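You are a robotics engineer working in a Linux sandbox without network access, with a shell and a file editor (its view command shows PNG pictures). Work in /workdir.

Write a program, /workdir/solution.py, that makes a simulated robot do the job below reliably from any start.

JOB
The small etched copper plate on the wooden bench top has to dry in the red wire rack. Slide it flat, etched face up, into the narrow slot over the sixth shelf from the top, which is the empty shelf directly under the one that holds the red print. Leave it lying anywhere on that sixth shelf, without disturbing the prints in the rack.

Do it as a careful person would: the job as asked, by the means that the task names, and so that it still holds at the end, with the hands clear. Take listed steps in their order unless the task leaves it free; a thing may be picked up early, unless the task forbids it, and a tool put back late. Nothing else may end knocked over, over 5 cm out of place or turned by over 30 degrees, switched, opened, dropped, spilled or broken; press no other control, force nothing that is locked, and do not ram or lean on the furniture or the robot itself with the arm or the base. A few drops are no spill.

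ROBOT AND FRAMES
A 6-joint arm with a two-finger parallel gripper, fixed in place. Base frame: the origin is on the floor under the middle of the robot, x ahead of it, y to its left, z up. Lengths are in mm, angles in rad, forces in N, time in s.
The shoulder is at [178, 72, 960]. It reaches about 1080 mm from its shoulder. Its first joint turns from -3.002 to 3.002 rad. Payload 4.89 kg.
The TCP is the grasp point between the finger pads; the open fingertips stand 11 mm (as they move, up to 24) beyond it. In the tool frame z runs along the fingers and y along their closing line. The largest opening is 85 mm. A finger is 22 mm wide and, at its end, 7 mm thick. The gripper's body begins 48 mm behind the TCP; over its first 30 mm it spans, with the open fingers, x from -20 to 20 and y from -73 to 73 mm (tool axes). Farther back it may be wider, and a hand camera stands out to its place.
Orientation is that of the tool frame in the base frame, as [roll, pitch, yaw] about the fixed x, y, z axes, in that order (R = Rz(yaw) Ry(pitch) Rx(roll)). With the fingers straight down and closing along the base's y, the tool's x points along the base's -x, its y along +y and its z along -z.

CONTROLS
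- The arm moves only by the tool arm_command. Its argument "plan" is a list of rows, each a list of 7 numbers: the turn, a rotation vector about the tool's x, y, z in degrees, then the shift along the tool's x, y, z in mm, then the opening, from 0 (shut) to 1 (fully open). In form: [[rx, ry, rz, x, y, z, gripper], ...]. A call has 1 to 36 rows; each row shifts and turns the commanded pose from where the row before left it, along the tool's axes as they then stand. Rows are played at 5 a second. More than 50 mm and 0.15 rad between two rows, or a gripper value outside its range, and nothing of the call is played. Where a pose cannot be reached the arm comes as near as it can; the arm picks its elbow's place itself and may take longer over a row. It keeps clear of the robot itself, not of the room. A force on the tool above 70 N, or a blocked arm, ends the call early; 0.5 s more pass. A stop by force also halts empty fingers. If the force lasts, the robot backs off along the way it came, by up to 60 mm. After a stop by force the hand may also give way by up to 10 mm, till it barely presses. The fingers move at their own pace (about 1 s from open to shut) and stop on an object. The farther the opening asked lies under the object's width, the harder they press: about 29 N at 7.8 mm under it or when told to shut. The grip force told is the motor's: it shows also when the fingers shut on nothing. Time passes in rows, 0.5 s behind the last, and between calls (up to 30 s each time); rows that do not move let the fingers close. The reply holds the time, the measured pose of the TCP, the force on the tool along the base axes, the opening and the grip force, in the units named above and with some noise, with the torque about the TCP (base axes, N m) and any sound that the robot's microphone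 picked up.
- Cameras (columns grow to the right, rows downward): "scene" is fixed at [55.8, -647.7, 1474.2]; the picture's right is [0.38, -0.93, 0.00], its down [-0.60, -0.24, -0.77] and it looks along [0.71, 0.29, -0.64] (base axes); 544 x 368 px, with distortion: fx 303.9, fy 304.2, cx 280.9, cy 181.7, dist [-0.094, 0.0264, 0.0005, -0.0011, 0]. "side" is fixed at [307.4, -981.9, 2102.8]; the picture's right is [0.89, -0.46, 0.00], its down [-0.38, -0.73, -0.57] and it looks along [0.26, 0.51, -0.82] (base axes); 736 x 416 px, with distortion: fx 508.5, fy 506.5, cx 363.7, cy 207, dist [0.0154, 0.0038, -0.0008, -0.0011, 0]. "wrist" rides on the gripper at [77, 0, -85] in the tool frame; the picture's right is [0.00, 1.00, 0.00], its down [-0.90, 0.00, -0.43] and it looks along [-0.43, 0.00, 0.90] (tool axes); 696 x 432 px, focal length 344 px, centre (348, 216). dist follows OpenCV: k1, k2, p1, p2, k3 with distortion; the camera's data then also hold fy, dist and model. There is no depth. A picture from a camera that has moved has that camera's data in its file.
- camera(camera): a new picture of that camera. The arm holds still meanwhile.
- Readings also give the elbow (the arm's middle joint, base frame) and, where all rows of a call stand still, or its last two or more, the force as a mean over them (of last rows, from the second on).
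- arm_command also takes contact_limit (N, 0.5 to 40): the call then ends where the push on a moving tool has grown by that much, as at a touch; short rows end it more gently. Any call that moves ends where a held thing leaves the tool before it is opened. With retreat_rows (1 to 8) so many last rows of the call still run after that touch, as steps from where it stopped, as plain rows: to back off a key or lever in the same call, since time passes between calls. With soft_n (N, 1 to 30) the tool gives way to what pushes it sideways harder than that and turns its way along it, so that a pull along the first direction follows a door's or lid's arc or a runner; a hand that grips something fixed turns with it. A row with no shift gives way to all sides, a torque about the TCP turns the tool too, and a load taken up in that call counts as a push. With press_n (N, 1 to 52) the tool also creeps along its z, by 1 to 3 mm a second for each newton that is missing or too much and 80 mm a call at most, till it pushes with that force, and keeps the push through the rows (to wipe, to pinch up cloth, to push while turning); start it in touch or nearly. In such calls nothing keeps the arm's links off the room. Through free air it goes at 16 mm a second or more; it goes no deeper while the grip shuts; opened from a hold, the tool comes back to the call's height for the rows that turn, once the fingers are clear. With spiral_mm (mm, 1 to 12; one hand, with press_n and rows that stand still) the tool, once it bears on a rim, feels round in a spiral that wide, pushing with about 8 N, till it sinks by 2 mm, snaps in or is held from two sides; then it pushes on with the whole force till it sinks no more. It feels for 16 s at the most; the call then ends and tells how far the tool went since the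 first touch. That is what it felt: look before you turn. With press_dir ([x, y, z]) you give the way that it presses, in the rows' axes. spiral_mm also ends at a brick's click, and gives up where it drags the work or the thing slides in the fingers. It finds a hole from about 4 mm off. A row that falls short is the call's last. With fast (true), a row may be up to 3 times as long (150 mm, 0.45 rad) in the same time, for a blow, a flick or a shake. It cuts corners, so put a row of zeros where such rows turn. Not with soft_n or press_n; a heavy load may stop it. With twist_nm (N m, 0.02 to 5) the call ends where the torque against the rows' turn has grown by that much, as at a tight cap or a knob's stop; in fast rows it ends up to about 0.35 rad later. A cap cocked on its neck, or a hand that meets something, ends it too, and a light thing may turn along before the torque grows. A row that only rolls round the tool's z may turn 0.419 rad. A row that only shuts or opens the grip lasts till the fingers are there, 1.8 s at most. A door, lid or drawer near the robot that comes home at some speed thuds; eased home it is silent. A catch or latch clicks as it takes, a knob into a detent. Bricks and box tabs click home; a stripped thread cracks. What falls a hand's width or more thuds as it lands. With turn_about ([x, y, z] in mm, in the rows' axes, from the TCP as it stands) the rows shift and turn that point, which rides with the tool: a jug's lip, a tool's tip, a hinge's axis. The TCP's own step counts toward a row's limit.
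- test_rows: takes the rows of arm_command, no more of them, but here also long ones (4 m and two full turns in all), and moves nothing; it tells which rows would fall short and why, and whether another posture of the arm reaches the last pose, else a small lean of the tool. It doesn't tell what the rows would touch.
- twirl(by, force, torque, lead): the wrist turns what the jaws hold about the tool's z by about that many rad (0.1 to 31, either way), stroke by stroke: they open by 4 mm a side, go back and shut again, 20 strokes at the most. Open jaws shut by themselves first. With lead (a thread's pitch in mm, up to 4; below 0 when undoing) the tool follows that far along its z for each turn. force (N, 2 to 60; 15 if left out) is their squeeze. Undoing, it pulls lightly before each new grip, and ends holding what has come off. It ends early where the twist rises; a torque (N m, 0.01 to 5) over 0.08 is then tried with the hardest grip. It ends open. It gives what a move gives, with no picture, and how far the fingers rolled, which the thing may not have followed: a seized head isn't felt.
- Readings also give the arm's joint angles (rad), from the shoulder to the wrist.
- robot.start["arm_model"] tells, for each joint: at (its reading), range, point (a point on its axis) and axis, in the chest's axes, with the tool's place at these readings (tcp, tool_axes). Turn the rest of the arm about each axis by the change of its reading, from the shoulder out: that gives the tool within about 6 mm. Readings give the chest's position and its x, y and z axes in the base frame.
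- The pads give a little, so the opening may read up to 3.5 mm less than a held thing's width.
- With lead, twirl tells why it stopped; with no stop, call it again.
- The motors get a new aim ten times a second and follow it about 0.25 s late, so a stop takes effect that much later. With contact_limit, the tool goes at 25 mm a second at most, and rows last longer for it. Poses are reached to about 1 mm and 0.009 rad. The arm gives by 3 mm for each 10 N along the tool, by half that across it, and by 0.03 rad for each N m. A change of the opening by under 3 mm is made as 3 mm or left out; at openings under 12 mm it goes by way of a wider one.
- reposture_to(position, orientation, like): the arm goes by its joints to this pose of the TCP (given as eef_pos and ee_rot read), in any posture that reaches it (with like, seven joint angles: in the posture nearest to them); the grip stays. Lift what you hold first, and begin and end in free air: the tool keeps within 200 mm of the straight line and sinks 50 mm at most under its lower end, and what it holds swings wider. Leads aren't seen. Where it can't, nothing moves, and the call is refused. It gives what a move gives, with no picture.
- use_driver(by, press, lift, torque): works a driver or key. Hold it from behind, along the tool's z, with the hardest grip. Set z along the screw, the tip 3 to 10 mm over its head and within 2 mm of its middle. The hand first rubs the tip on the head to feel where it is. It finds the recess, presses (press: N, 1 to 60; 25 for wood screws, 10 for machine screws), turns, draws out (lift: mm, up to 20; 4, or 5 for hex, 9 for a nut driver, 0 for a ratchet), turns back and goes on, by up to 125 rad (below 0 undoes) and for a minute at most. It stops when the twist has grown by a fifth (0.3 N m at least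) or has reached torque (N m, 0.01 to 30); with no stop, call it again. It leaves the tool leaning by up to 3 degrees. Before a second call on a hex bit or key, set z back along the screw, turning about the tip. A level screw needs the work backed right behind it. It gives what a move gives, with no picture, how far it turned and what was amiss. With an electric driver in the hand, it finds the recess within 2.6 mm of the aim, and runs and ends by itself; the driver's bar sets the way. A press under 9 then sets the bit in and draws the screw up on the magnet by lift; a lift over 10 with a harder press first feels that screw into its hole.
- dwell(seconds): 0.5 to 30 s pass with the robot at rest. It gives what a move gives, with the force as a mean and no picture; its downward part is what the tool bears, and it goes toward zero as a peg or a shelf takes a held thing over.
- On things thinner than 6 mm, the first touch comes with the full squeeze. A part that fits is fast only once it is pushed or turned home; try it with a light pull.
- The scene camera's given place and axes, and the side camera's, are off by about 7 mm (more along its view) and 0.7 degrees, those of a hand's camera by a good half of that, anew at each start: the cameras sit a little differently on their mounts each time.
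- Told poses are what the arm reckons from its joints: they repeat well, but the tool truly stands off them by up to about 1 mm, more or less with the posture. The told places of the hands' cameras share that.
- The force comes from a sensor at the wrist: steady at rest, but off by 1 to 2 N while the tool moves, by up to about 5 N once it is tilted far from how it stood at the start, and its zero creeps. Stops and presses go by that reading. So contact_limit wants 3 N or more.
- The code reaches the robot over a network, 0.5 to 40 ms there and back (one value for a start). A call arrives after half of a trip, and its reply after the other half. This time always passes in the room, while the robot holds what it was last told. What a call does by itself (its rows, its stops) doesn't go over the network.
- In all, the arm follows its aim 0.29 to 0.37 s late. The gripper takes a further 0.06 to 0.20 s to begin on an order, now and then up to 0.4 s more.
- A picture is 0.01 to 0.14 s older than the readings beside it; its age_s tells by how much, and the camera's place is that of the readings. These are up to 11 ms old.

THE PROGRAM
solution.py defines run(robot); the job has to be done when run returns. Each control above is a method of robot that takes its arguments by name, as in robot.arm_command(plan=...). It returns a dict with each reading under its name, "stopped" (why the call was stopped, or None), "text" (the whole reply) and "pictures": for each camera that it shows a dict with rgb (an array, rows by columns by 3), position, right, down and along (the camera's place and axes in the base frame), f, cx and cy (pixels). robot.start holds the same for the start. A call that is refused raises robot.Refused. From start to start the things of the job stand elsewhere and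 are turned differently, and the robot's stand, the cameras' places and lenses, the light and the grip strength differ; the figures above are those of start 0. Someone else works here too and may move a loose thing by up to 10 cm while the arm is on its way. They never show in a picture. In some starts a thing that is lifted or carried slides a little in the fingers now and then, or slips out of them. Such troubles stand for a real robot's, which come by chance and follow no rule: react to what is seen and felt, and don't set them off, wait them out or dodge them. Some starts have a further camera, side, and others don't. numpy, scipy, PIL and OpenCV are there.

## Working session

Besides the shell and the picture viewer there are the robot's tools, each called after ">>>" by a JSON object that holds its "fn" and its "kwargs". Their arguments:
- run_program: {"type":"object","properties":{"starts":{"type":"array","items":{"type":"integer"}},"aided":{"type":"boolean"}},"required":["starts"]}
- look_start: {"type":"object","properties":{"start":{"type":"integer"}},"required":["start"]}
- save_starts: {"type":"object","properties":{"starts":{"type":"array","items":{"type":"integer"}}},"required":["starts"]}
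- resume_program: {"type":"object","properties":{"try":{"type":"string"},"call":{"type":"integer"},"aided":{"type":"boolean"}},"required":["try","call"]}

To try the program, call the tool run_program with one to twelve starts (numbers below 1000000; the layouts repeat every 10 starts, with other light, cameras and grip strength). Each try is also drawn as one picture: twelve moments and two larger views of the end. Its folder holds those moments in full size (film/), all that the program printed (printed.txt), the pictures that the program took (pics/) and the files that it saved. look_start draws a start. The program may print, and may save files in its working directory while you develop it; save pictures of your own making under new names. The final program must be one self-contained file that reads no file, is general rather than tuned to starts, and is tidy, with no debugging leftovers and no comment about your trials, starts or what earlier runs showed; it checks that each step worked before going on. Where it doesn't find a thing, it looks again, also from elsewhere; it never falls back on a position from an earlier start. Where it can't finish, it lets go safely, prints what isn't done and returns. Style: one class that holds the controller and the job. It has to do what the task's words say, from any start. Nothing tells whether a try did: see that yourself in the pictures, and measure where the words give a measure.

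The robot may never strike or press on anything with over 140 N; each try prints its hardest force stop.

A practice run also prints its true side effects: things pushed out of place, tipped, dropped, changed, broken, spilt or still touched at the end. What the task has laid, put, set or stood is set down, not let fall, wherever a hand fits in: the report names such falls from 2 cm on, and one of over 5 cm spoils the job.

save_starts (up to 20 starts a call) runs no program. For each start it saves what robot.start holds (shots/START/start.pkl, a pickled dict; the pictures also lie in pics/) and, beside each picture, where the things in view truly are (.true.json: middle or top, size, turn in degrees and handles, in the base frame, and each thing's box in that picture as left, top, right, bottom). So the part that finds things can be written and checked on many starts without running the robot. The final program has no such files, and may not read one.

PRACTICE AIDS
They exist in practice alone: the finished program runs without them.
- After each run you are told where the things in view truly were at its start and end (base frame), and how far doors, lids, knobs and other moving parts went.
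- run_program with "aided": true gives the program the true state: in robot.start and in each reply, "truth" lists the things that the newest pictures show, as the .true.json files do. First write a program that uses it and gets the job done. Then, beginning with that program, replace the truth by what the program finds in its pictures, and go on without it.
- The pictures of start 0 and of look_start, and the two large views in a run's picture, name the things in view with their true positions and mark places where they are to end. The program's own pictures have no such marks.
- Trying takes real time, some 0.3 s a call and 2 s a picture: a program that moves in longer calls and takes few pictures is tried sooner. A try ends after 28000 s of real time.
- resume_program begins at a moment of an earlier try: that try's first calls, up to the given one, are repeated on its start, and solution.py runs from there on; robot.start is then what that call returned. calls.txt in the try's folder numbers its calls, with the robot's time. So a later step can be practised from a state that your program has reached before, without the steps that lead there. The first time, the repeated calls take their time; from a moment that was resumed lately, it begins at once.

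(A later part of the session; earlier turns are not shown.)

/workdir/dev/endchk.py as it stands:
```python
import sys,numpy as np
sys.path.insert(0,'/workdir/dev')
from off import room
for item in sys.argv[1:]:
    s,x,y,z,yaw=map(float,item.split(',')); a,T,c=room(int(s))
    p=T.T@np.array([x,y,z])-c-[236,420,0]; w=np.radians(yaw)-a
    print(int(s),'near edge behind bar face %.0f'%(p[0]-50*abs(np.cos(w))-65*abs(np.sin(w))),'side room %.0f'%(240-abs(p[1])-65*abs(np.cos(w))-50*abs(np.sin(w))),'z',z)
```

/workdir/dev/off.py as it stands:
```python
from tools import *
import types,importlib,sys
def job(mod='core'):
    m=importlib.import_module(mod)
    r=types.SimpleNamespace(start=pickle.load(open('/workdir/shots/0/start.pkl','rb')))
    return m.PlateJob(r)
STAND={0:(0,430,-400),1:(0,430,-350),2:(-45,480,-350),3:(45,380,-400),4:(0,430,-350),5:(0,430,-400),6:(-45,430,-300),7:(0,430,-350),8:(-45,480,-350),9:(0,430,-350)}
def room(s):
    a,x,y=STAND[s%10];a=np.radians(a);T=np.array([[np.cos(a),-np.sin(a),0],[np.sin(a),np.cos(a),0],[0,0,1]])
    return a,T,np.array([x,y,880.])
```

View /workdir/runs/019_start6765/film.png

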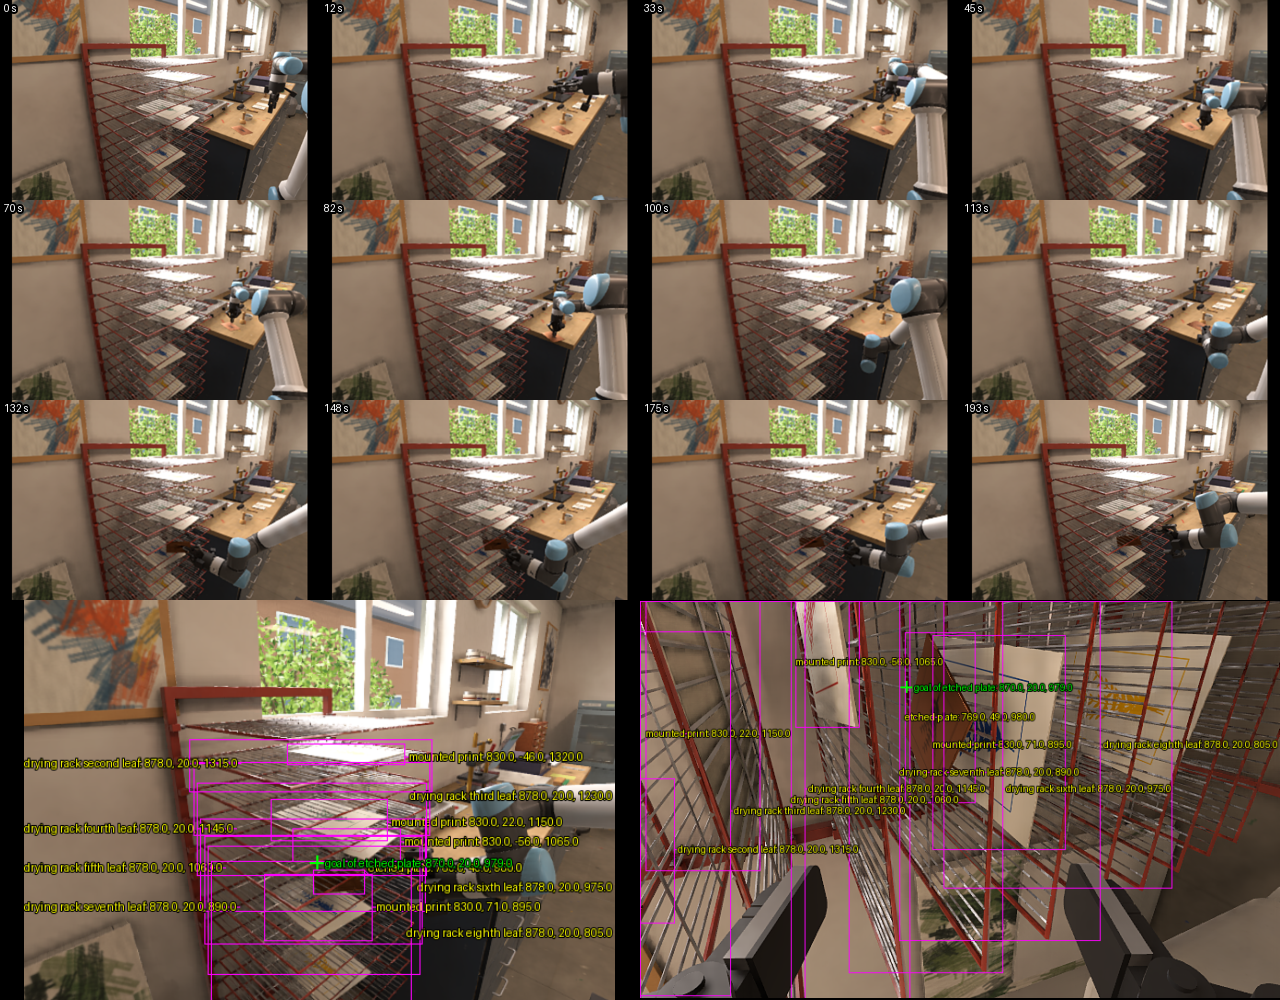

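>>> {"fn": "run_program", "kwargs": {"starts": [21110,32221,43332,54443,65554,76665,87776,98887,109998,211109,322213,433326], "aided": false}}

```text
start 21110: the program ran to its end; ended at 177 s after 132 calls; force stops 0; side effects: none; picture: runs/020_start21110/film.png
truly, at the start (base frame, mm): etched plate middle [517.0, -641.0, 881.0], turned 64.0 degrees; drying rack sixth leaf top top [870.0, 20.0, 979.0], turned -90.0 degrees; mounted print middle [830.0, -46.0, 1320.0], turned -88.0 degrees
truly, at the end (base frame, mm): etched plate middle [771.0, 58.0, 980.0], turned 152.0 degrees; drying rack sixth leaf top top [870.0, 20.0, 979.0], turned -90.0 degrees; mounted print middle [830.0, -56.0, 1065.0], turned -83.0 degrees; mounted print middle [830.0, 22.0, 1150.0], turned -87.0 degrees; mounted print middle [830.0, 71.0, 895.0], turned -96.0 degrees; drying rack fifth leaf middle [878.0, 20.0, 1060.0], turned to -0.0 degrees (shut 0.0, open 40.0); drying rack sixth leaf middle [878.0, 20.0, 975.0], turned to -0.0 degrees (shut 0.0, open 40.0); drying rack fourth leaf middle [878.0, 20.0, 1145.0], turned to -0.0 degrees (shut 0.0, open 40.0); drying rack seventh leaf middle [878.0, 20.0, 890.0], turned to -0.0 degrees (shut 0.0, open 40.0); drying rack third leaf middle [878.0, 20.0, 1230.0], turned to -0.0 degrees (shut 0.0, open 40.0); mounted print middle [830.0, -46.0, 1320.0], turned -88.0 degrees; drying rack eighth leaf middle [878.0, 20.0, 805.0], turned to -0.0 degrees (shut 0.0, open 40.0); drying rack second leaf middle [878.0, 20.0, 1315.0], turned to -0.0 degrees (shut 0.0, open 40.0)
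truly, parts that move: drying rack fourth leaf turns from 0 (shut) to 40 (open) degrees: -0 at the start, -0 to -0 on the way, -0 at the end; drying rack third leaf turns from 0 (shut) to 40 (open) degrees: -0 at the start, -0 to -0 on the way, -0 at the end; drying rack fifth leaf turns from 0 (shut) to 40 (open) degrees: -0 at the start, -0 to -0 on the way, -0 at the end; drying rack sixth leaf turns from 0 (shut) to 40 (open) degrees: -0 at the start, -0 to -0 on the way, -0 at the end; drying rack second leaf turns from 0 (shut) to 40 (open) degrees: -0 at the start, -0 to -0 on the way, -0 at the end; drying rack first leaf turns from 0 (shut) to 40 (open) degrees: -0 at the start, -0 to -0 on the way, -0 at the end; left hot plate heat dial turns from 210 (shut) to 0 (open) degrees: 210 at the start, 210 to 210 on the way, 210 at the end; right hot plate heat dial turns from 210 (shut) to 0 (open) degrees: 210 at the start, 210 to 210 on the way, 210 at the end
The plate lies on the sixth shelf.

start 32221: the program ran to its end; ended at 156 s after 119 calls; force stops 0; side effects: none; picture: runs/020_start32221/film.png
truly, at the start (base frame, mm): etched plate middle [609.0, -605.0, 881.0], turned 96.0 degrees; drying rack sixth leaf top top [870.0, 70.0, 979.0], turned -90.0 degrees
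truly, at the end (base frame, mm): etched plate middle [744.0, 122.0, 980.0], turned 175.0 degrees; drying rack sixth leaf top top [870.0, 70.0, 979.0], turned -90.0 degrees; mounted print middle [830.0, 72.0, 1150.0], turned -87.0 degrees; mounted print middle [830.0, -6.0, 1065.0], turned -83.0 degrees; mounted print middle [830.0, 121.0, 895.0], turned -96.0 degrees; drying rack fifth leaf middle [878.0, 70.0, 1060.0], turned to -0.0 degrees (shut 0.0, open 40.0); drying rack sixth leaf middle [878.0, 70.0, 975.0], turned to -0.0 degrees (shut 0.0, open 40.0); drying rack fourth leaf middle [878.0, 70.0, 1145.0], turned to -0.0 degrees (shut 0.0, open 40.0); drying rack seventh leaf middle [878.0, 70.0, 890.0], turned to -0.0 degrees (shut 0.0, open 40.0); drying rack third leaf middle [878.0, 70.0, 1230.0], turned to -0.0 degrees (shut 0.0, open 40.0); mounted print middle [830.0, 4.0, 1320.0], turned -88.0 degrees; drying rack eighth leaf middle [878.0, 70.0, 805.0], turned to -0.0 degrees (shut 0.0, open 40.0); drying rack second leaf middle [878.0, 70.0, 1315.0], turned to -0.0 degrees (shut 0.0, open 40.0)
truly, parts that move: drying rack fourth leaf turns from 0 (shut) to 40 (open) degrees: -0 at the start, -0 to -0 on the way, -0 at the end; drying rack third leaf turns from 0 (shut) to 40 (open) degrees: -0 at the start, -0 to -0 on the way, -0 at the end; drying rack fifth leaf turns from 0 (shut) to 40 (open) degrees: -0 at the start, -0 to -0 on the way, -0 at the end; drying rack sixth leaf turns from 0 (shut) to 40 (open) degrees: -0 at the start, -0 to -0 on the way, -0 at the end; drying rack second leaf turns from 0 (shut) to 40 (open) degrees: -0 at the start, -0 to -0 on the way, -0 at the end; drying rack first leaf turns from 0 (shut) to 40 (open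) degrees: -0 at the start, -0 to -0 on the way, -0 at the end; left hot plate heat dial turns from 210 (shut) to 0 (open) degrees: 210 at the start, 210 to 210 on the way, 210 at the end; right hot plate heat dial turns from 210 (shut) to 0 (open) degrees: 210 at the start, 210 to 210 on the way, 210 at the end
The plate lies on the sixth shelf.

start 43332: the program ran to its end; ended at 140 s after 104 calls; force stops 0; side effects: none; picture: runs/020_start43332/film.png
truly, at the start (base frame, mm): etched plate middle [172.0, -854.0, 881.0], turned -46.0 degrees; mounted print middle [673.0, -572.0, 1150.0], turned -132.0 degrees
truly, at the end (base frame, mm): etched plate middle [650.0, -497.0, 980.0], turned 33.0 degrees; drying rack sixth leaf top top [700.0, -601.0, 979.0], turned -135.0 degrees; mounted print middle [617.0, -627.0, 1065.0], turned -128.0 degrees; mounted print middle [673.0, -572.0, 1150.0], turned -132.0 degrees; mounted print middle [708.0, -537.0, 895.0], turned -141.0 degrees; drying rack fifth leaf middle [706.0, -607.0, 1060.0], turned to -0.0 degrees (shut 0.0, open 40.0); drying rack sixth leaf middle [706.0, -607.0, 975.0], turned to -0.0 degrees (shut 0.0, open 40.0); drying rack fourth leaf middle [706.0, -607.0, 1145.0], turned to -0.0 degrees (shut 0.0, open 40.0); drying rack seventh leaf middle [706.0, -607.0, 890.0], turned to -0.0 degrees (shut 0.0, open 40.0); drying rack third leaf middle [706.0, -607.0, 1230.0], turned to -0.0 degrees (shut 0.0, open 40.0); mounted print middle [624.0, -620.0, 1320.0], turned -133.0 degrees; drying rack eighth leaf middle [706.0, -607.0, 805.0], turned to -0.0 degrees (shut 0.0, open 40.0); drying rack second leaf middle [706.0, -607.0, 1315.0], turned to -0.0 degrees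 (shut 0.0, open 40.0)
truly, parts that move: left hot plate heat dial turns from 210 (shut) to 0 (open) degrees: 210 at the start, 210 to 210 on the way, 210 at the end; right hot plate heat dial turns from 210 (shut) to 0 (open) degrees: 210 at the start, 210 to 210 on the way, 210 at the end; print bench proofs drawer slides from 0 (shut) to 466 (open) mm: 0 at the start, 0 to 0 on the way, 0 at the end; print bench mount card drawer slides from 0 (shut) to 466 (open) mm: 0 at the start, 0 to 0 on the way, 0 at the end; drying rack third leaf turns from 0 (shut) to 40 (open) degrees: -0 at the start, -0 to -0 on the way, -0 at the end; drying rack fourth leaf turns from 0 (shut) to 40 (open) degrees: -0 at the start, -0 to -0 on the way, -0 at the end; drying rack second leaf turns from 0 (shut) to 40 (open) degrees: -0 at the start, -0 to -0 on the way, -0 at the end; drying rack fifth leaf turns from 0 (shut) to 40 (open) degrees: -0 at the start, -0 to -0 on the way, -0 at the end
The plate lies on the sixth shelf.

start 54443: the program ran to its end; ended at 173 s after 130 calls; force stops 0; side effects: none; picture: runs/020_start54443/film.png
truly, at the start (base frame, mm): etched plate middle [789.0, -148.0, 881.0], turned -173.0 degrees; mounted print middle [585.0, 519.0, 1320.0], turned -43.0 degrees; mounted print middle [592.0, 512.0, 1065.0], turned -38.0 degrees
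truly, at the end (base frame, mm): etched plate middle [468.0, 537.0, 980.0], turned -121.0 degrees; drying rack sixth leaf top top [566.0, 594.0, 979.0], turned -45.0 degrees; mounted print middle [592.0, 512.0, 1065.0], turned -38.0 degrees; mounted print middle [536.0, 567.0, 1150.0], turned -42.0 degrees; mounted print middle [501.0, 602.0, 895.0], turned -51.0 degrees; drying rack fifth leaf middle [571.0, 600.0, 1060.0], turned to -0.0 degrees (shut 0.0, open 40.0); drying rack sixth leaf middle [571.0, 600.0, 975.0], turned to -0.0 degrees (shut 0.0, open 40.0); drying rack fourth leaf middle [571.0, 600.0, 1145.0], turned to -0.0 degrees (shut 0.0, open 40.0); drying rack seventh leaf middle [571.0, 600.0, 890.0], turned to -0.0 degrees (shut 0.0, open 40.0); drying rack third leaf middle [571.0, 600.0, 1230.0], turned to -0.0 degrees (shut 0.0, open 40.0); mounted print middle [585.0, 519.0, 1320.0], turned -43.0 degrees; drying rack eighth leaf middle [571.0, 600.0, 805.0], turned to -0.0 degrees (shut 0.0, open 40.0); drying rack second leaf middle [571.0, 600.0, 1315.0], turned to -0.0 degrees (shut 0.0, open 40.0)
truly, parts that move: drying rack fourth leaf turns from 0 (shut) to 40 (open) degrees: -0 at the start, -0 to -0 on the way, -0 at the end; drying rack third leaf turns from 0 (shut) to 40 (open) degrees: -0 at the start, -0 to -0 on the way, -0 at the end; drying rack fifth leaf turns from 0 (shut) to 40 (open) degrees: -0 at the start, -0 to -0 on the way, -0 at the end; drying rack second leaf turns from 0 (shut) to 40 (open) degrees: -0 at the start, -0 to -0 on the way, -0 at the end; drying rack sixth leaf turns from 0 (shut) to 40 (open) degrees: -0 at the start, -0 to -0 on the way, -0 at the end; drying rack first leaf turns from 0 (shut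) to 40 (open) degrees: -0 at the start, -0 to -0 on the way, -0 at the end; left hot plate heat dial turns from 210 (shut) to 0 (open) degrees: 210 at the start, 210 to 210 on the way, 210 at the end; right hot plate heat dial turns from 210 (shut) to 0 (open) degrees: 210 at the start, 210 to 210 on the way, 210 at the end
The plate lies on the sixth shelf.

start 65554: the program ran to its end; ended at 144 s after 104 calls; force stops 0; side effects: none; picture: runs/020_start65554/film.png
truly, at the start (base frame, mm): etched plate middle [524.0, -688.0, 881.0], turned -173.0 degrees; mounted print middle [830.0, 72.0, 1150.0], turned -87.0 degrees; mounted print middle [830.0, -6.0, 1065.0], turned -83.0 degrees; mounted print middle [830.0, 4.0, 1320.0], turned -88.0 degrees; drying rack fourth leaf middle [878.0, 70.0, 1145.0], turned to -0.0 degrees (shut 0.0, open 40.0); drying rack third leaf middle [878.0, 70.0, 1230.0], turned to -0.0 degrees (shut 0.0, open 40.0); drying rack fifth leaf middle [878.0, 70.0, 1060.0], turned to -0.0 degrees (shut 0.0, open 40.0); drying rack second leaf middle [878.0, 70.0, 1315.0], turned to -0.0 degrees (shut 0.0, open 40.0); drying rack sixth leaf middle [878.0, 70.0, 975.0], turned to -0.0 degrees (shut 0.0, open 40.0); mounted print middle [830.0, 121.0, 895.0], turned -96.0 degrees; drying rack first leaf middle [878.0, 70.0, 1400.0], turned to -0.0 degrees (shut 0.0, open 40.0); drying rack seventh leaf middle [878.0, 70.0, 890.0], turned to -0.0 degrees (shut 0.0, open 40.0)
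truly, at the end (base frame, mm): etched plate middle [758.0, 117.0, 980.0], turned -96.0 degrees; drying rack sixth leaf top top [870.0, 70.0, 979.0], turned -90.0 degrees; mounted print middle [830.0, -6.0, 1065.0], turned -83.0 degrees; mounted print middle [830.0, 72.0, 1150.0], turned -87.0 degrees; mounted print middle [830.0, 121.0, 895.0], turned -96.0 degrees; drying rack fifth leaf middle [878.0, 70.0, 1060.0], turned to -0.0 degrees (shut 0.0, open 40.0); drying rack sixth leaf middle [878.0, 70.0, 975.0], turned to -0.0 degrees (shut 0.0, open 40.0); drying rack fourth leaf middle [878.0, 70.0, 1145.0], turned to -0.0 degrees (shut 0.0, open 40.0); drying rack seventh leaf middle [878.0, 70.0, 890.0], turned to -0.0 degrees (shut 0.0, open 40.0); drying rack third leaf middle [878.0, 70.0, 1230.0], turned to -0.0 degrees (shut 0.0, open 40.0); mounted print middle [830.0, 4.0, 1320.0], turned -88.0 degrees; drying rack eighth leaf middle [878.0, 70.0, 805.0], turned to -0.0 degrees (shut 0.0, open 40.0); drying rack second leaf middle [878.0, 70.0, 1315.0], turned to -0.0 degrees (shut 0.0, open 40.0)
truly, parts that move: drying rack fourth leaf turns from 0 (shut) to 40 (open) degrees: -0 at the start, -0 to -0 on the way, -0 at the end; drying rack third leaf turns from 0 (shut) to 40 (open) degrees: -0 at the start, -0 to -0 on the way, -0 at the end; drying rack fifth leaf turns from 0 (shut) to 40 (open) degrees: -0 at the start, -0 to -0 on the way, -0 at the end; drying rack second leaf turns from 0 (shut) to 40 (open) degrees: -0 at the start, -0 to -0 on the way, -0 at the end; drying rack sixth leaf turns from 0 (shut) to 40 (open) degrees: -0 at the start, -0 to -0 on the way, -0 at the end; drying rack first leaf turns from 0 (shut) to 40 (open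) degrees: -0 at the start, -0 to -0 on the way, -0 at the end; drying rack seventh leaf turns from 0 (shut) to 40 (open) degrees: -0 at the start, -0 to -0 on the way, -0 at the end; left hot plate heat dial turns from 210 (shut) to 0 (open) degrees: 210 at the start, 210 to 210 on the way, 210 at the end
The plate lies on the sixth shelf.

start 76665: the program ran to its end; ended at 186 s after 145 calls; force stops 0; side effects: none; picture: runs/020_start76665/film.png
truly, at the start (base frame, mm): etched plate middle [566.0, -555.0, 881.0], turned -118.0 degrees; mounted print middle [830.0, -56.0, 1065.0], turned -83.0 degrees; mounted print middle [830.0, -46.0, 1320.0], turned -88.0 degrees
truly, at the end (base frame, mm): etched plate middle [773.0, 59.0, 980.0], turned -75.0 degrees; drying rack sixth leaf top top [870.0, 20.0, 979.0], turned -90.0 degrees; mounted print middle [830.0, -56.0, 1065.0], turned -83.0 degrees; mounted print middle [830.0, 22.0, 1150.0], turned -87.0 degrees; mounted print middle [830.0, 71.0, 895.0], turned -96.0 degrees; drying rack fifth leaf middle [878.0, 20.0, 1060.0], turned to -0.0 degrees (shut 0.0, open 40.0); drying rack sixth leaf middle [878.0, 20.0, 975.0], turned to -0.0 degrees (shut 0.0, open 40.0); drying rack fourth leaf middle [878.0, 20.0, 1145.0], turned to -0.0 degrees (shut 0.0, open 40.0); drying rack seventh leaf middle [878.0, 20.0, 890.0], turned to -0.0 degrees (shut 0.0, open 40.0); drying rack third leaf middle [878.0, 20.0, 1230.0], turned to -0.0 degrees (shut 0.0, open 40.0); mounted print middle [830.0, -46.0, 1320.0], turned -88.0 degrees; drying rack eighth leaf middle [878.0, 20.0, 805.0], turned to -0.0 degrees (shut 0.0, open 40.0); drying rack second leaf middle [878.0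, 20.0, 1315.0], turned to -0.0 degrees (shut 0.0, open 40.0)
truly, parts that move: drying rack fourth leaf turns from 0 (shut) to 40 (open) degrees: -0 at the start, -0 to -0 on the way, -0 at the end; drying rack third leaf turns from 0 (shut) to 40 (open) degrees: -0 at the start, -0 to -0 on the way, -0 at the end; drying rack fifth leaf turns from 0 (shut) to 40 (open) degrees: -0 at the start, -0 to -0 on the way, -0 at the end; drying rack sixth leaf turns from 0 (shut) to 40 (open) degrees: -0 at the start, -0 to -0 on the way, -0 at the end; drying rack second leaf turns from 0 (shut) to 40 (open) degrees: -0 at the start, -0 to -0 on the way, -0 at the end; drying rack first leaf turns from 0 (shut) to 40 (open) degrees: -0 at the start, -0 to -0 on the way, -0 at the end; left hot plate heat dial turns from 210 (shut) to 0 (open) degrees: 210 at the start, 210 to 210 on the way, 210 at the end; right hot plate heat dial turns from 210 (shut) to 0 (open) degrees: 210 at the start, 210 to 210 on the way, 210 at the end
The plate lies on the sixth shelf.

start 87776: the program ran to its end; ended at 177 s after 131 calls; force stops 0; side effects: none; picture: runs/020_start87776/film.png
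truly, at the start (base frame, mm): etched plate middle [49.0, -747.0, 881.0], turned -103.0 degrees; mounted print middle [673.0, -501.0, 1150.0], turned -132.0 degrees; mounted print middle [618.0, -556.0, 1065.0], turned -128.0 degrees; mounted print middle [625.0, -549.0, 1320.0], turned -133.0 degrees; drying rack fourth leaf middle [706.0, -536.0, 1145.0], turned to -0.0 degrees (shut 0.0, open 40.0); drying rack third leaf middle [706.0, -536.0, 1230.0], turned to -0.0 degrees (shut 0.0, open 40.0); drying rack fifth leaf middle [706.0, -536.0, 1060.0], turned to -0.0 degrees (shut 0.0, open 40.0); drying rack second leaf middle [706.0, -536.0, 1315.0], turned to -0.0 degrees (shut 0.0, open 40.0); drying rack sixth leaf middle [706.0, -536.0, 975.0], turned to -0.0 degrees (shut 0.0, open 40.0); mounted print middle [708.0, -466.0, 895.0], turned -141.0 degrees; drying rack first leaf middle [706.0, -536.0, 1400.0], turned to -0.0 degrees (shut 0.0, open 40.0); drying rack seventh leaf middle [706.0, -536.0, 890.0], turned to -0.0 degrees (shut 0.0, open 40.0)
truly, at the end (base frame, mm): etched plate middle [651.0, -421.0, 980.0], turned -36.0 degrees; drying rack sixth leaf top top [700.0, -530.0, 979.0], turned -135.0 degrees; mounted print middle [618.0, -556.0, 1065.0], turned -128.0 degrees; mounted print middle [673.0, -501.0, 1150.0], turned -132.0 degrees; mounted print middle [708.0, -466.0, 895.0], turned -141.0 degrees; drying rack fifth leaf middle [706.0, -536.0, 1060.0], turned to -0.0 degrees (shut 0.0, open 40.0); drying rack sixth leaf middle [706.0, -536.0, 975.0], turned to -0.0 degrees (shut 0.0, open 40.0); drying rack fourth leaf middle [706.0, -536.0, 1145.0], turned to -0.0 degrees (shut 0.0, open 40.0); drying rack seventh leaf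 middle [706.0, -536.0, 890.0], turned to -0.0 degrees (shut 0.0, open 40.0); drying rack third leaf middle [706.0, -536.0, 1230.0], turned to -0.0 degrees (shut 0.0, open 40.0); mounted print middle [625.0, -549.0, 1320.0], turned -133.0 degrees; drying rack eighth leaf middle [706.0, -536.0, 805.0], turned to -0.0 degrees (shut 0.0, open 40.0); drying rack second leaf middle [706.0, -536.0, 1315.0], turned to -0.0 degrees (shut 0.0, open 40.0)
truly, parts that move: drying rack fourth leaf turns from 0 (shut) to 40 (open) degrees: -0 at the start, -0 to -0 on the way, -0 at the end; drying rack third leaf turns from 0 (shut) to 40 (open) degrees: -0 at the start, -0 to -0 on the way, -0 at the end; drying rack fifth leaf turns from 0 (shut) to 40 (open) degrees: -0 at the start, -0 to -0 on the way, -0 at the end; drying rack second leaf turns from 0 (shut) to 40 (open) degrees: -0 at the start, -0 to -0 on the way, -0 at the end; drying rack sixth leaf turns from 0 (shut) to 40 (open) degrees: -0 at the start, -0 to -0 on the way, -0 at the end; drying rack first leaf turns from 0 (shut) to 40 (open) degrees: -0 at the start, -0 to -0 on the way, -0 at the end; drying rack seventh leaf turns from 0 (shut) to 40 (open) degrees: -0 at the start, -0 to -0 on the way, -0 at the end; left hot plate heat dial turns from 210 (shut) to 0 (open) degrees: 210 at the start, 210 to 210 on the way, 210 at the end
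The plate lies on the sixth shelf.

start 98887: the program ran to its end; ended at 155 s after 124 calls; force stops 0; side effects: none; picture: runs/020_start98887/film.png
truly, at the start (base frame, mm): etched plate middle [708.0, -597.0, 881.0], turned 179.0 degrees; mounted print middle [830.0, 72.0, 1150.0], turned -87.0 degrees; mounted print middle [830.0, -7.0, 1065.0], turned -83.0 degrees; mounted print middle [830.0, 3.0, 1320.0], turned -88.0 degrees; drying rack fourth leaf middle [878.0, 70.0, 1145.0], turned to -0.0 degrees (shut 0.0, open 40.0); drying rack third leaf middle [878.0, 70.0, 1230.0], turned to -0.0 degrees (shut 0.0, open 40.0); drying rack fifth leaf middle [878.0, 70.0, 1060.0], turned to -0.0 degrees (shut 0.0, open 40.0); drying rack second leaf middle [878.0, 70.0, 1315.0], turned to -0.0 degrees (shut 0.0, open 40.0); drying rack sixth leaf middle [878.0, 70.0, 975.0], turned to -0.0 degrees (shut 0.0, open 40.0); drying rack first leaf middle [878.0, 70.0, 1400.0], turned to -0.0 degrees (shut 0.0, open 40.0); mounted print middle [830.0, 121.0, 895.0], turned -96.0 degrees; drying rack seventh leaf middle [878.0, 70.0, 890.0], turned to -0.0 degrees (shut 0.0, open 40.0)
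truly, at the end (base frame, mm): etched plate middle [772.0, 107.0, 980.0], turned -103.0 degrees; drying rack sixth leaf top top [870.0, 70.0, 979.0], turned -90.0 degrees; mounted print middle [830.0, -7.0, 1065.0], turned -83.0 degrees; mounted print middle [830.0, 72.0, 1150.0], turned -87.0 degrees; mounted print middle [830.0, 121.0, 895.0], turned -96.0 degrees; drying rack fifth leaf middle [878.0, 70.0, 1060.0], turned to -0.0 degrees (shut 0.0, open 40.0); drying rack sixth leaf middle [878.0, 70.0, 975.0], turned to -0.0 degrees (shut 0.0, open 40.0); drying rack fourth leaf middle [878.0, 70.0, 1145.0], turned to -0.0 degrees (shut 0.0, open 40.0); drying rack seventh leaf middle [878.0, 70.0, 890.0], turned to -0.0 degrees (shut 0.0, open 40.0); drying rack third leaf middle [878.0, 70.0, 1230.0], turned to -0.0 degrees (shut 0.0, open 40.0); mounted print middle [830.0, 3.0, 1320.0], turned -88.0 degrees; drying rack eighth leaf middle [878.0, 70.0, 805.0], turned to -0.0 degrees (shut 0.0, open 40.0); drying rack second leaf middle [878.0, 70.0, 1315.0], turned to -0.0 degrees (shut 0.0, open 40.0)
truly, parts that move: drying rack fourth leaf turns from 0 (shut) to 40 (open) degrees: -0 at the start, -0 to -0 on the way, -0 at the end; drying rack third leaf turns from 0 (shut) to 40 (open) degrees: -0 at the start, -0 to -0 on the way, -0 at the end; drying rack fifth leaf turns from 0 (shut) to 40 (open) degrees: -0 at the start, -0 to -0 on the way, -0 at the end; drying rack second leaf turns from 0 (shut) to 40 (open) degrees: -0 at the start, -0 to -0 on the way, -0 at the end; drying rack sixth leaf turns from 0 (shut) to 40 (open) degrees: -0 at the start, -0 to -0 on the way, -0 at the end; drying rack first leaf turns from 0 (shut) to 40 (open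) degrees: -0 at the start, -0 to -0 on the way, -0 at the end; drying rack seventh leaf turns from 0 (shut) to 40 (open) degrees: -0 at the start, -0 to -0 on the way, -0 at the end; left hot plate heat dial turns from 210 (shut) to 0 (open) degrees: 210 at the start, 210 to 210 on the way, 210 at the end
The plate lies on the sixth shelf.

start 109998: the program ran to its end; ended at 173 s after 140 calls; force stops 0; side effects: none; picture: runs/020_start109998/film.png
truly, at the start (base frame, mm): etched plate middle [10.0, -847.0, 881.0], turned -133.0 degrees; ink dauber middle [43.0, -1003.0, 934.0], turned -135.0 degrees
truly, at the end (base frame, mm): etched plate middle [690.0, -449.0, 980.0], turned -54.0 degrees; drying rack sixth leaf top top [700.0, -601.0, 979.0], turned -135.0 degrees; mounted print middle [673.0, -572.0, 1150.0], turned -132.0 degrees; mounted print middle [617.0, -627.0, 1065.0], turned -128.0 degrees; mounted print middle [708.0, -537.0, 895.0], turned -141.0 degrees; drying rack fifth leaf middle [706.0, -607.0, 1060.0], turned to -0.0 degrees (shut 0.0, open 40.0); drying rack sixth leaf middle [706.0, -607.0, 975.0], turned to -0.0 degrees (shut 0.0, open 40.0); drying rack fourth leaf middle [706.0, -607.0, 1145.0], turned to -0.0 degrees (shut 0.0, open 40.0); drying rack seventh leaf middle [706.0, -607.0, 890.0], turned to -0.0 degrees (shut 0.0, open 40.0); drying rack third leaf middle [706.0, -607.0, 1230.0], turned to -0.0 degrees (shut 0.0, open 40.0); mounted print middle [624.0, -620.0, 1320.0], turned -133.0 degrees; drying rack eighth leaf middle [706.0, -607.0, 805.0], turned to -0.0 degrees (shut 0.0, open 40.0); drying rack second leaf middle [706.0, -607.0, 1315.0], turned to -0.0 degrees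 (shut 0.0, open 40.0)
truly, parts that move: left hot plate heat dial turns from 210 (shut) to 0 (open) degrees: 210 at the start, 210 to 210 on the way, 210 at the end; right hot plate heat dial turns from 210 (shut) to 0 (open) degrees: 210 at the start, 210 to 210 on the way, 210 at the end; print bench proofs drawer slides from 0 (shut) to 466 (open) mm: 0 at the start, 0 to 0 on the way, 0 at the end; brayer roller turns from 0 (shut) to 360 (open) degrees: -0.5 at the start, -0.5 to -0.5 on the way, -0.5 at the end; print bench mount card drawer slides from 0 (shut) to 466 (open) mm: 0 at the start, 0 to 0 on the way, 0 at the end; drying rack third leaf turns from 0 (shut) to 40 (open) degrees: -0 at the start, -0 to -0 on the way, -0 at the end; drying rack fourth leaf turns from 0 (shut) to 40 (open) degrees: -0 at the start, -0 to -0 on the way, -0 at the end; drying rack second leaf turns from 0 (shut) to 40 (open) degrees: -0 at the start, -0 to -0 on the way, -0 at the end
The plate lies on the sixth shelf.

start 211109: the program ran to its end; ended at 214 s after 150 calls; force stops 0; side effects: none; picture: runs/020_start211109/film.png
truly, at the start (base frame, mm): etched plate middle [622.0, -414.0, 881.0], turned -168.0 degrees; drying rack sixth leaf top top [870.0, 70.0, 979.0], turned -90.0 degrees; mounted print middle [830.0, 72.0, 1150.0], turned -87.0 degrees; mounted print middle [830.0, 4.0, 1320.0], turned -88.0 degrees; mounted print middle [830.0, -6.0, 1065.0], turned -83.0 degrees; drying rack third leaf middle [878.0, 70.0, 1230.0], turned to -0.0 degrees (shut 0.0, open 40.0); drying rack fourth leaf middle [878.0, 70.0, 1145.0], turned to -0.0 degrees (shut 0.0, open 40.0); drying rack second leaf middle [878.0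, 70.0, 1315.0], turned to -0.0 degrees (shut 0.0, open 40.0); drying rack fifth leaf middle [878.0, 70.0, 1060.0], turned to -0.0 degrees (shut 0.0, open 40.0); drying rack first leaf middle [878.0, 70.0, 1400.0], turned to -0.0 degrees (shut 0.0, open 40.0); drying rack sixth leaf middle [878.0, 70.0, 975.0], turned to -0.0 degrees (shut 0.0, open 40.0); mounted print middle [830.0, 121.0, 895.0], turned -96.0 degrees
truly, at the end (base frame, mm): etched plate middle [759.0, 112.0, 980.0], turned -95.0 degrees; drying rack sixth leaf top top [870.0, 70.0, 979.0], turned -90.0 degrees; mounted print middle [830.0, -6.0, 1065.0], turned -83.0 degrees; mounted print middle [830.0, 72.0, 1150.0], turned -87.0 degrees; mounted print middle [830.0, 121.0, 895.0], turned -96.0 degrees; drying rack fifth leaf middle [878.0, 70.0, 1060.0], turned to -0.0 degrees (shut 0.0, open 40.0); drying rack sixth leaf middle [878.0, 70.0, 975.0], turned to -0.0 degrees (shut 0.0, open 40.0); drying rack fourth leaf middle [878.0, 70.0, 1145.0], turned to -0.0 degrees (shut 0.0, open 40.0); drying rack seventh leaf middle [878.0, 70.0, 890.0], turned to -0.0 degrees (shut 0.0, open 40.0); drying rack third leaf middle [878.0, 70.0, 1230.0], turned to -0.0 degrees (shut 0.0, open 40.0); mounted print middle [830.0, 4.0, 1320.0], turned -88.0 degrees; drying rack eighth leaf middle [878.0, 70.0, 805.0], turned to -0.0 degrees (shut 0.0, open 40.0); drying rack second leaf middle [878.0, 70.0, 1315.0], turned to -0.0 degrees (shut 0.0, open 40.0)
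truly, parts that move: drying rack third leaf turns from 0 (shut) to 40 (open) degrees: -0 at the start, -0 to -0 on the way, -0 at the end; drying rack fourth leaf turns from 0 (shut) to 40 (open) degrees: -0 at the start, -0 to -0 on the way, -0 at the end; drying rack second leaf turns from 0 (shut) to 40 (open) degrees: -0 at the start, -0 to -0 on the way, -0 at the end; drying rack fifth leaf turns from 0 (shut) to 40 (open) degrees: -0 at the start, -0 to -0 on the way, -0 at the end; drying rack first leaf turns from 0 (shut) to 40 (open) degrees: -0 at the start, -0 to -0 on the way, -0 at the end; drying rack sixth leaf turns from 0 (shut) to 40 (open) degrees: -0 at the start, -0 to -0 on the way, -0 at the end; left hot plate heat dial turns from 210 (shut) to 0 (open) degrees: 210 at the start, 210 to 210 on the way, 210 at the end; right hot plate heat dial turns from 210 (shut) to 0 (open) degrees: 210 at the start, 210 to 210 on the way, 210 at the end
The plate lies on the sixth shelf.

start 322213: the program ran to its end; ended at 168 s after 134 calls; force stops 0; side effects: none; picture: runs/020_start322213/film.png
truly, at the start (base frame, mm): etched plate middle [789.0, -148.0, 881.0], turned -173.0 degrees; drying rack sixth leaf top top [566.0, 594.0, 979.0], turned -45.0 degrees; mounted print middle [536.0, 567.0, 1150.0], turned -42.0 degrees; drying rack third leaf middle [571.0, 600.0, 1230.0], turned to -0.0 degrees (shut 0.0, open 40.0); drying rack fourth leaf middle [571.0, 600.0, 1145.0], turned to -0.0 degrees (shut 0.0, open 40.0); mounted print middle [585.0, 519.0, 1320.0], turned -43.0 degrees; mounted print middle [592.0, 512.0, 1065.0], turned -38.0 degrees; drying rack second leaf middle [571.0, 600.0, 1315.0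], turned to -0.0 degrees (shut 0.0, open 40.0); drying rack fifth leaf middle [571.0, 600.0, 1060.0], turned to -0.0 degrees (shut 0.0, open 40.0); drying rack first leaf middle [571.0, 600.0, 1400.0], turned to -0.0 degrees (shut 0.0, open 40.0)
truly, at the end (base frame, mm): etched plate middle [457.0, 557.0, 980.0], turned -114.0 degrees; drying rack sixth leaf top top [566.0, 594.0, 979.0], turned -45.0 degrees; mounted print middle [592.0, 512.0, 1065.0], turned -38.0 degrees; mounted print middle [536.0, 567.0, 1150.0], turned -42.0 degrees; mounted print middle [501.0, 602.0, 895.0], turned -51.0 degrees; drying rack fifth leaf middle [571.0, 600.0, 1060.0], turned to -0.0 degrees (shut 0.0, open 40.0); drying rack sixth leaf middle [571.0, 600.0, 975.0], turned to -0.0 degrees (shut 0.0, open 40.0); drying rack fourth leaf middle [571.0, 600.0, 1145.0], turned to -0.0 degrees (shut 0.0, open 40.0); drying rack seventh leaf middle [571.0, 600.0, 890.0], turned to -0.0 degrees (shut 0.0, open 40.0); drying rack third leaf middle [571.0, 600.0, 1230.0], turned to -0.0 degrees (shut 0.0, open 40.0); mounted print middle [585.0, 519.0, 1320.0], turned -43.0 degrees; drying rack eighth leaf middle [571.0, 600.0, 805.0], turned to -0.0 degrees (shut 0.0, open 40.0); drying rack second leaf middle [571.0, 600.0, 1315.0], turned to -0.0 degrees (shut 0.0, open 40.0)
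truly, parts that move: drying rack third leaf turns from 0 (shut) to 40 (open) degrees: -0 at the start, -0 to -0 on the way, -0 at the end; drying rack fourth leaf turns from 0 (shut) to 40 (open) degrees: -0 at the start, -0 to -0 on the way, -0 at the end; drying rack second leaf turns from 0 (shut) to 40 (open) degrees: -0 at the start, -0 to -0 on the way, -0 at the end; drying rack fifth leaf turns from 0 (shut) to 40 (open) degrees: -0 at the start, -0 to -0 on the way, -0 at the end; drying rack first leaf turns from 0 (shut) to 40 (open) degrees: -0 at the start, -0 to -0 on the way, -0 at the end; drying rack sixth leaf turns from 0 (shut) to 40 (open) degrees: -0 at the start, -0 to -0 on the way, -0 at the end; left hot plate heat dial turns from 210 (shut) to 0 (open) degrees: 210 at the start, 210 to 210 on the way, 210 at the end; right hot plate heat dial turns from 210 (shut) to 0 (open) degrees: 210 at the start, 210 to 210 on the way, 210 at the end
The plate lies on the sixth shelf.

start 433326: the program ran to its end; ended at 159 s after 117 calls; force stops 0; side effects: none; picture: runs/020_start433326/film.png
truly, at the start (base frame, mm): etched plate middle [49.0, -747.0, 881.0], turned -103.0 degrees
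truly, at the end (base frame, mm): etched plate middle [642.0, -421.0, 980.0], turned -41.0 degrees; drying rack sixth leaf top top [700.0, -530.0, 979.0], turned -135.0 degrees; mounted print middle [618.0, -556.0, 1065.0], turned -128.0 degrees; mounted print middle [673.0, -501.0, 1150.0], turned -132.0 degrees; mounted print middle [708.0, -466.0, 895.0], turned -141.0 degrees; drying rack fifth leaf middle [706.0, -536.0, 1060.0], turned to -0.0 degrees (shut 0.0, open 40.0); drying rack sixth leaf middle [706.0, -536.0, 975.0], turned to -0.0 degrees (shut 0.0, open 40.0); drying rack fourth leaf middle [706.0, -536.0, 1145.0], turned to -0.0 degrees (shut 0.0, open 40.0); drying rack seventh leaf middle [706.0, -536.0, 890.0], turned to -0.0 degrees (shut 0.0, open 40.0); drying rack third leaf middle [706.0, -536.0, 1230.0], turned to -0.0 degrees (shut 0.0, open 40.0); mounted print middle [625.0, -549.0, 1320.0], turned -133.0 degrees; drying rack eighth leaf middle [706.0, -536.0, 805.0], turned to -0.0 degrees (shut 0.0, open 40.0); drying rack second leaf middle [706.0, -536.0, 1315.0], turned to -0.0 degrees (shut 0.0, open 40.0)
truly, parts that move: drying rack fourth leaf turns from 0 (shut) to 40 (open) degrees: -0 at the start, -0 to -0 on the way, -0 at the end; drying rack fifth leaf turns from 0 (shut) to 40 (open) degrees: -0 at the start, -0 to -0 on the way, -0 at the end; drying rack third leaf turns from 0 (shut) to 40 (open) degrees: -0 at the start, -0 to -0 on the way, -0 at the end; drying rack second leaf turns from 0 (shut) to 40 (open) degrees: -0 at the start, -0 to -0 on the way, -0 at the end; drying rack first leaf turns from 0 (shut) to 40 (open) degrees: -0 at the start, -0 to -0 on the way, -0 at the end; left hot plate heat dial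 turns from 210 (shut) to 0 (open) degrees: 210 at the start, 210 to 210 on the way, 210 at the end; right hot plate heat dial turns from 210 (shut) to 0 (open) degrees: 210 at the start, 210 to 210 on the way, 210 at the end; print bench proofs drawer slides from 0 (shut) to 466 (open) mm: 0 at the start, 0 to 0 on the way, 0 at the end
The plate lies on the sixth shelf.
```

```bash
cd /workdir; python dev/endchk.py 21110,771,58,980,152 32221,744,122,980,175 43332,650,-497,980,33 54443,468,537,980,-121 65554,758,117,980,-96 76665,773,59,980,-75 87776,651,-421,980,-36 98887,772,107,980,-103 109998,690,-449,980,-54 211109,759,112,980,-95 322213,457,557,980,-114 433326,642,-421,980,-41; cmp solution.py dev/core.py && echo same; for d in runs/019_* runs/020_*; do echo $d flips $(grep -c reposture $d/calls.txt); done | grep -v "flips 1"
```

```text
21110 near edge behind bar face 30 side room 121 z 980.0
32221 near edge behind bar face 23 side room 119 z 980.0
43332 near edge behind bar face 21 side room 139 z 980.0
54443 near edge behind bar face 30 side room 136 z 980.0
65554 near edge behind bar face 22 side room 136 z 980.0
76665 near edge behind bar face 31 side room 136 z 980.0
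87776 near edge behind bar face 32 side room 125 z 980.0
98887 near edge behind bar face 31 side room 140 z 980.0
109998 near edge behind bar face 30 side room 68 z 980.0
211109 near edge behind bar face 24 side room 143 z 980.0
322213 near edge behind bar face 31 side room 111 z 980.0
433326 near edge behind bar face 31 side room 135 z 980.0
same
runs/020_start211109 flips 3
```

View /workdir/runs/020_start211109/film.png

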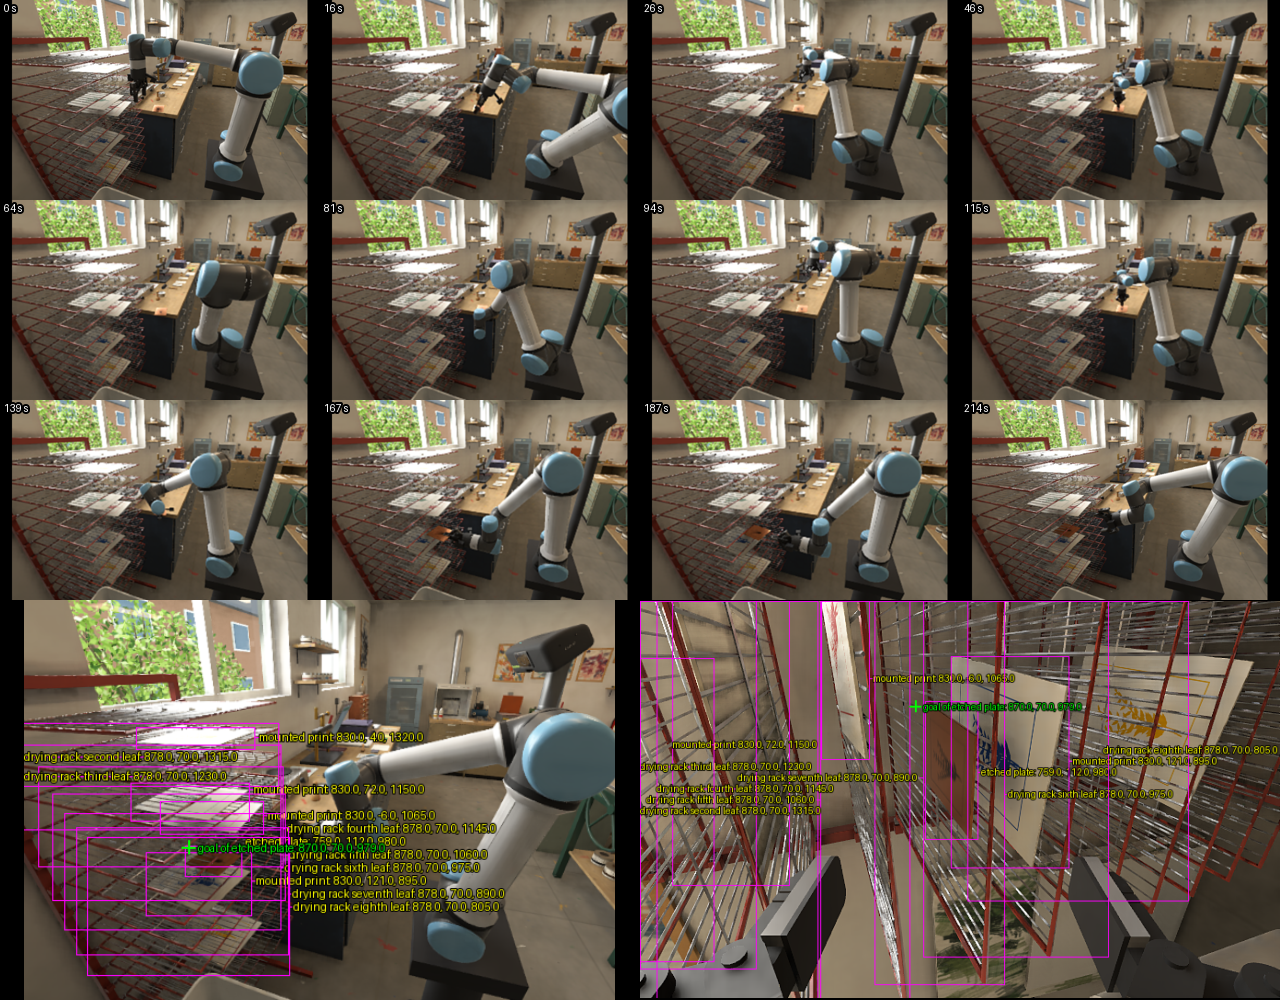

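View /workdir/runs/020_start109998/film.png

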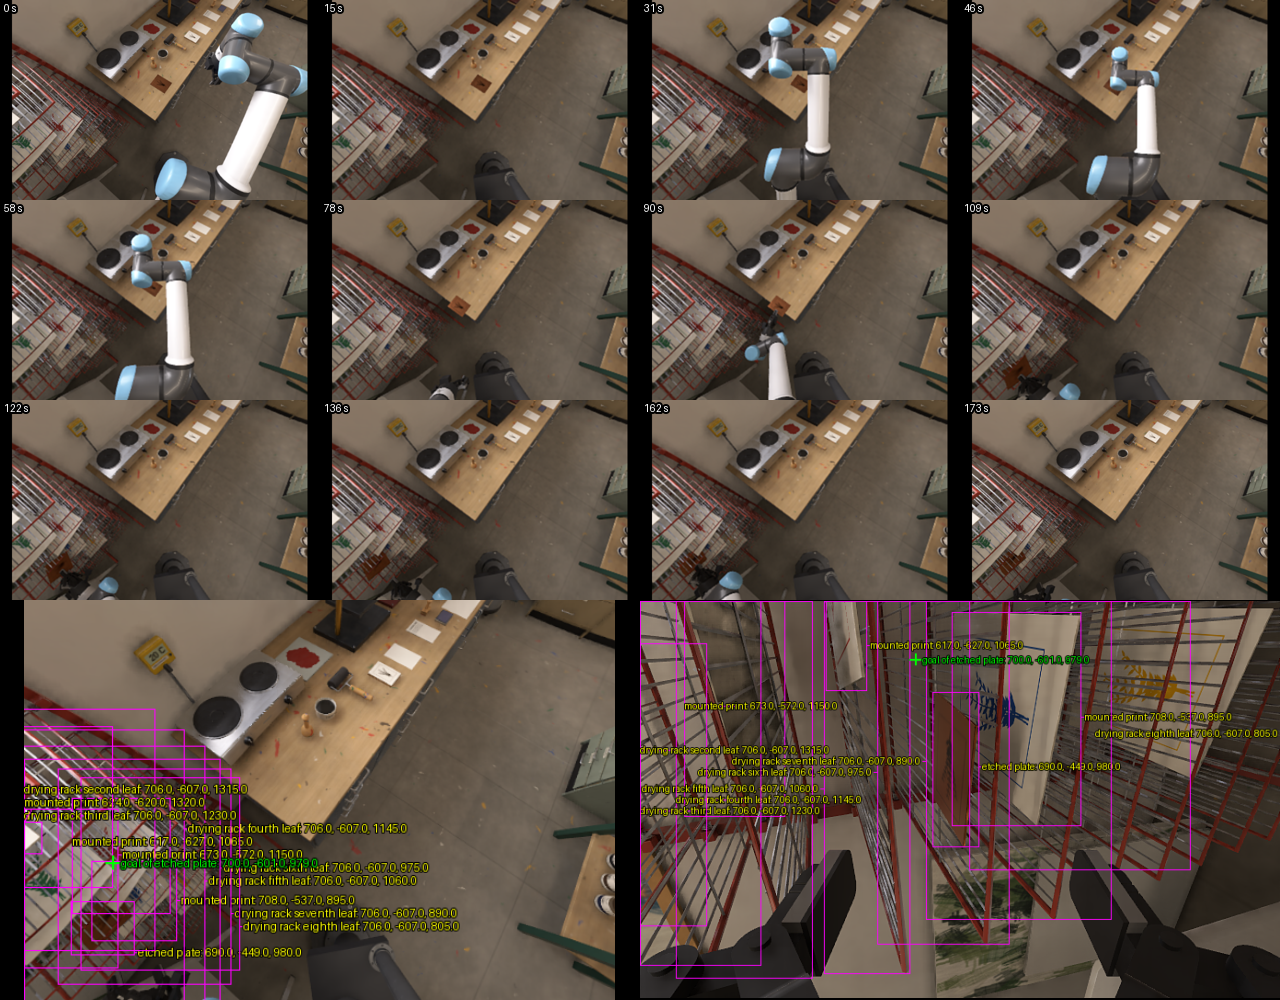

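```bash
cd /workdir; awk 'NR>=48 && NR<=72' runs/020_start211109/calls.txt | tr '\n' ';'; echo; ls runs/020_start211109/pics | grep png | tr '\n' ' '; echo; awk 'NR>=66 && NR<=96' runs/020_start109998/calls.txt | tr '\n' ';'; ls runs/020_start109998/pics | grep png | tr '\n' ' '
```

```text
48 51.5 s arm_command;49 53.5 s arm_command;50 53.5 s test_rows;51 54.6 s arm_command;52 55.7 s arm_command;53 55.8 s camera;54 58.8 s arm_command;55 61.9 s reposture_to;56 64.2 s arm_command;57 66.7 s arm_command;58 66.8 s camera;59 68.9 s arm_command;60 70.8 s arm_command;61 73.5 s arm_command;62 74.5 s arm_command;63 75.9 s arm_command;64 76.8 s arm_command;65 78.5 s arm_command;66 79.8 s arm_command;67 81.3 s arm_command;68 83.5 s arm_command;69 85.0 s arm_command;70 88.9 s arm_command;71 92.0 s reposture_to;72 92.0 s test_rows;
000_scene.png 000_side.png 000_wrist.png 003_wrist.png 007_wrist.png 010_wrist.png 014_wrist.png 017_wrist.png 020_wrist.png 026_wrist.png 030_wrist.png 033_wrist.png 036_wrist.png 040_wrist.png 044_wrist.png 054_wrist.png 062_wrist.png 069_wrist.png 090_wrist.png 093_wrist.png 096_wrist.png 100_wrist.png 104_wrist.png 113_wrist.png 120_wrist.png 127_wrist.png 156_wrist.png 164_wrist.png 179_wrist.png 
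66 59.6 s arm_command;67 61.8 s arm_command;68 62.7 s arm_command;69 64.0 s arm_command;70 64.0 s camera;71 65.2 s arm_command;72 71.6 s arm_command;73 73.4 s arm_command;74 73.4 s test_rows;75 74.8 s arm_command;76 74.8 s camera;77 77.8 s arm_command;78 80.8 s reposture_to;79 84.5 s arm_command;80 86.5 s arm_command;81 86.5 s camera;82 88.6 s arm_command;83 90.4 s arm_command;84 92.9 s arm_command;85 93.7 s arm_command;86 95.1 s arm_command;87 95.9 s arm_command;88 97.5 s arm_command;89 99.0 s arm_command;90 99.0 s test_rows;91 101.2 s arm_command;92 103.2 s arm_command;93 106.2 s arm_command;94 109.3 s arm_command;95 113.1 s arm_command;96 114.0 s arm_command;000_scene.png 000_side.png 000_wrist.png 010_wrist.png 013_wrist.png 017_wrist.png 020_wrist.png 023_wrist.png 030_wrist.png 034_wrist.png 039_wrist.png 044_wrist.png 049_wrist.png 053_wrist.png 062_wrist.png 067_wrist.png 070_wrist.png 080_wrist.png 087_wrist.png 094_wrist.png 125_wrist.png 135_wrist.png 150_wrist.png 165_wrist.png 
```

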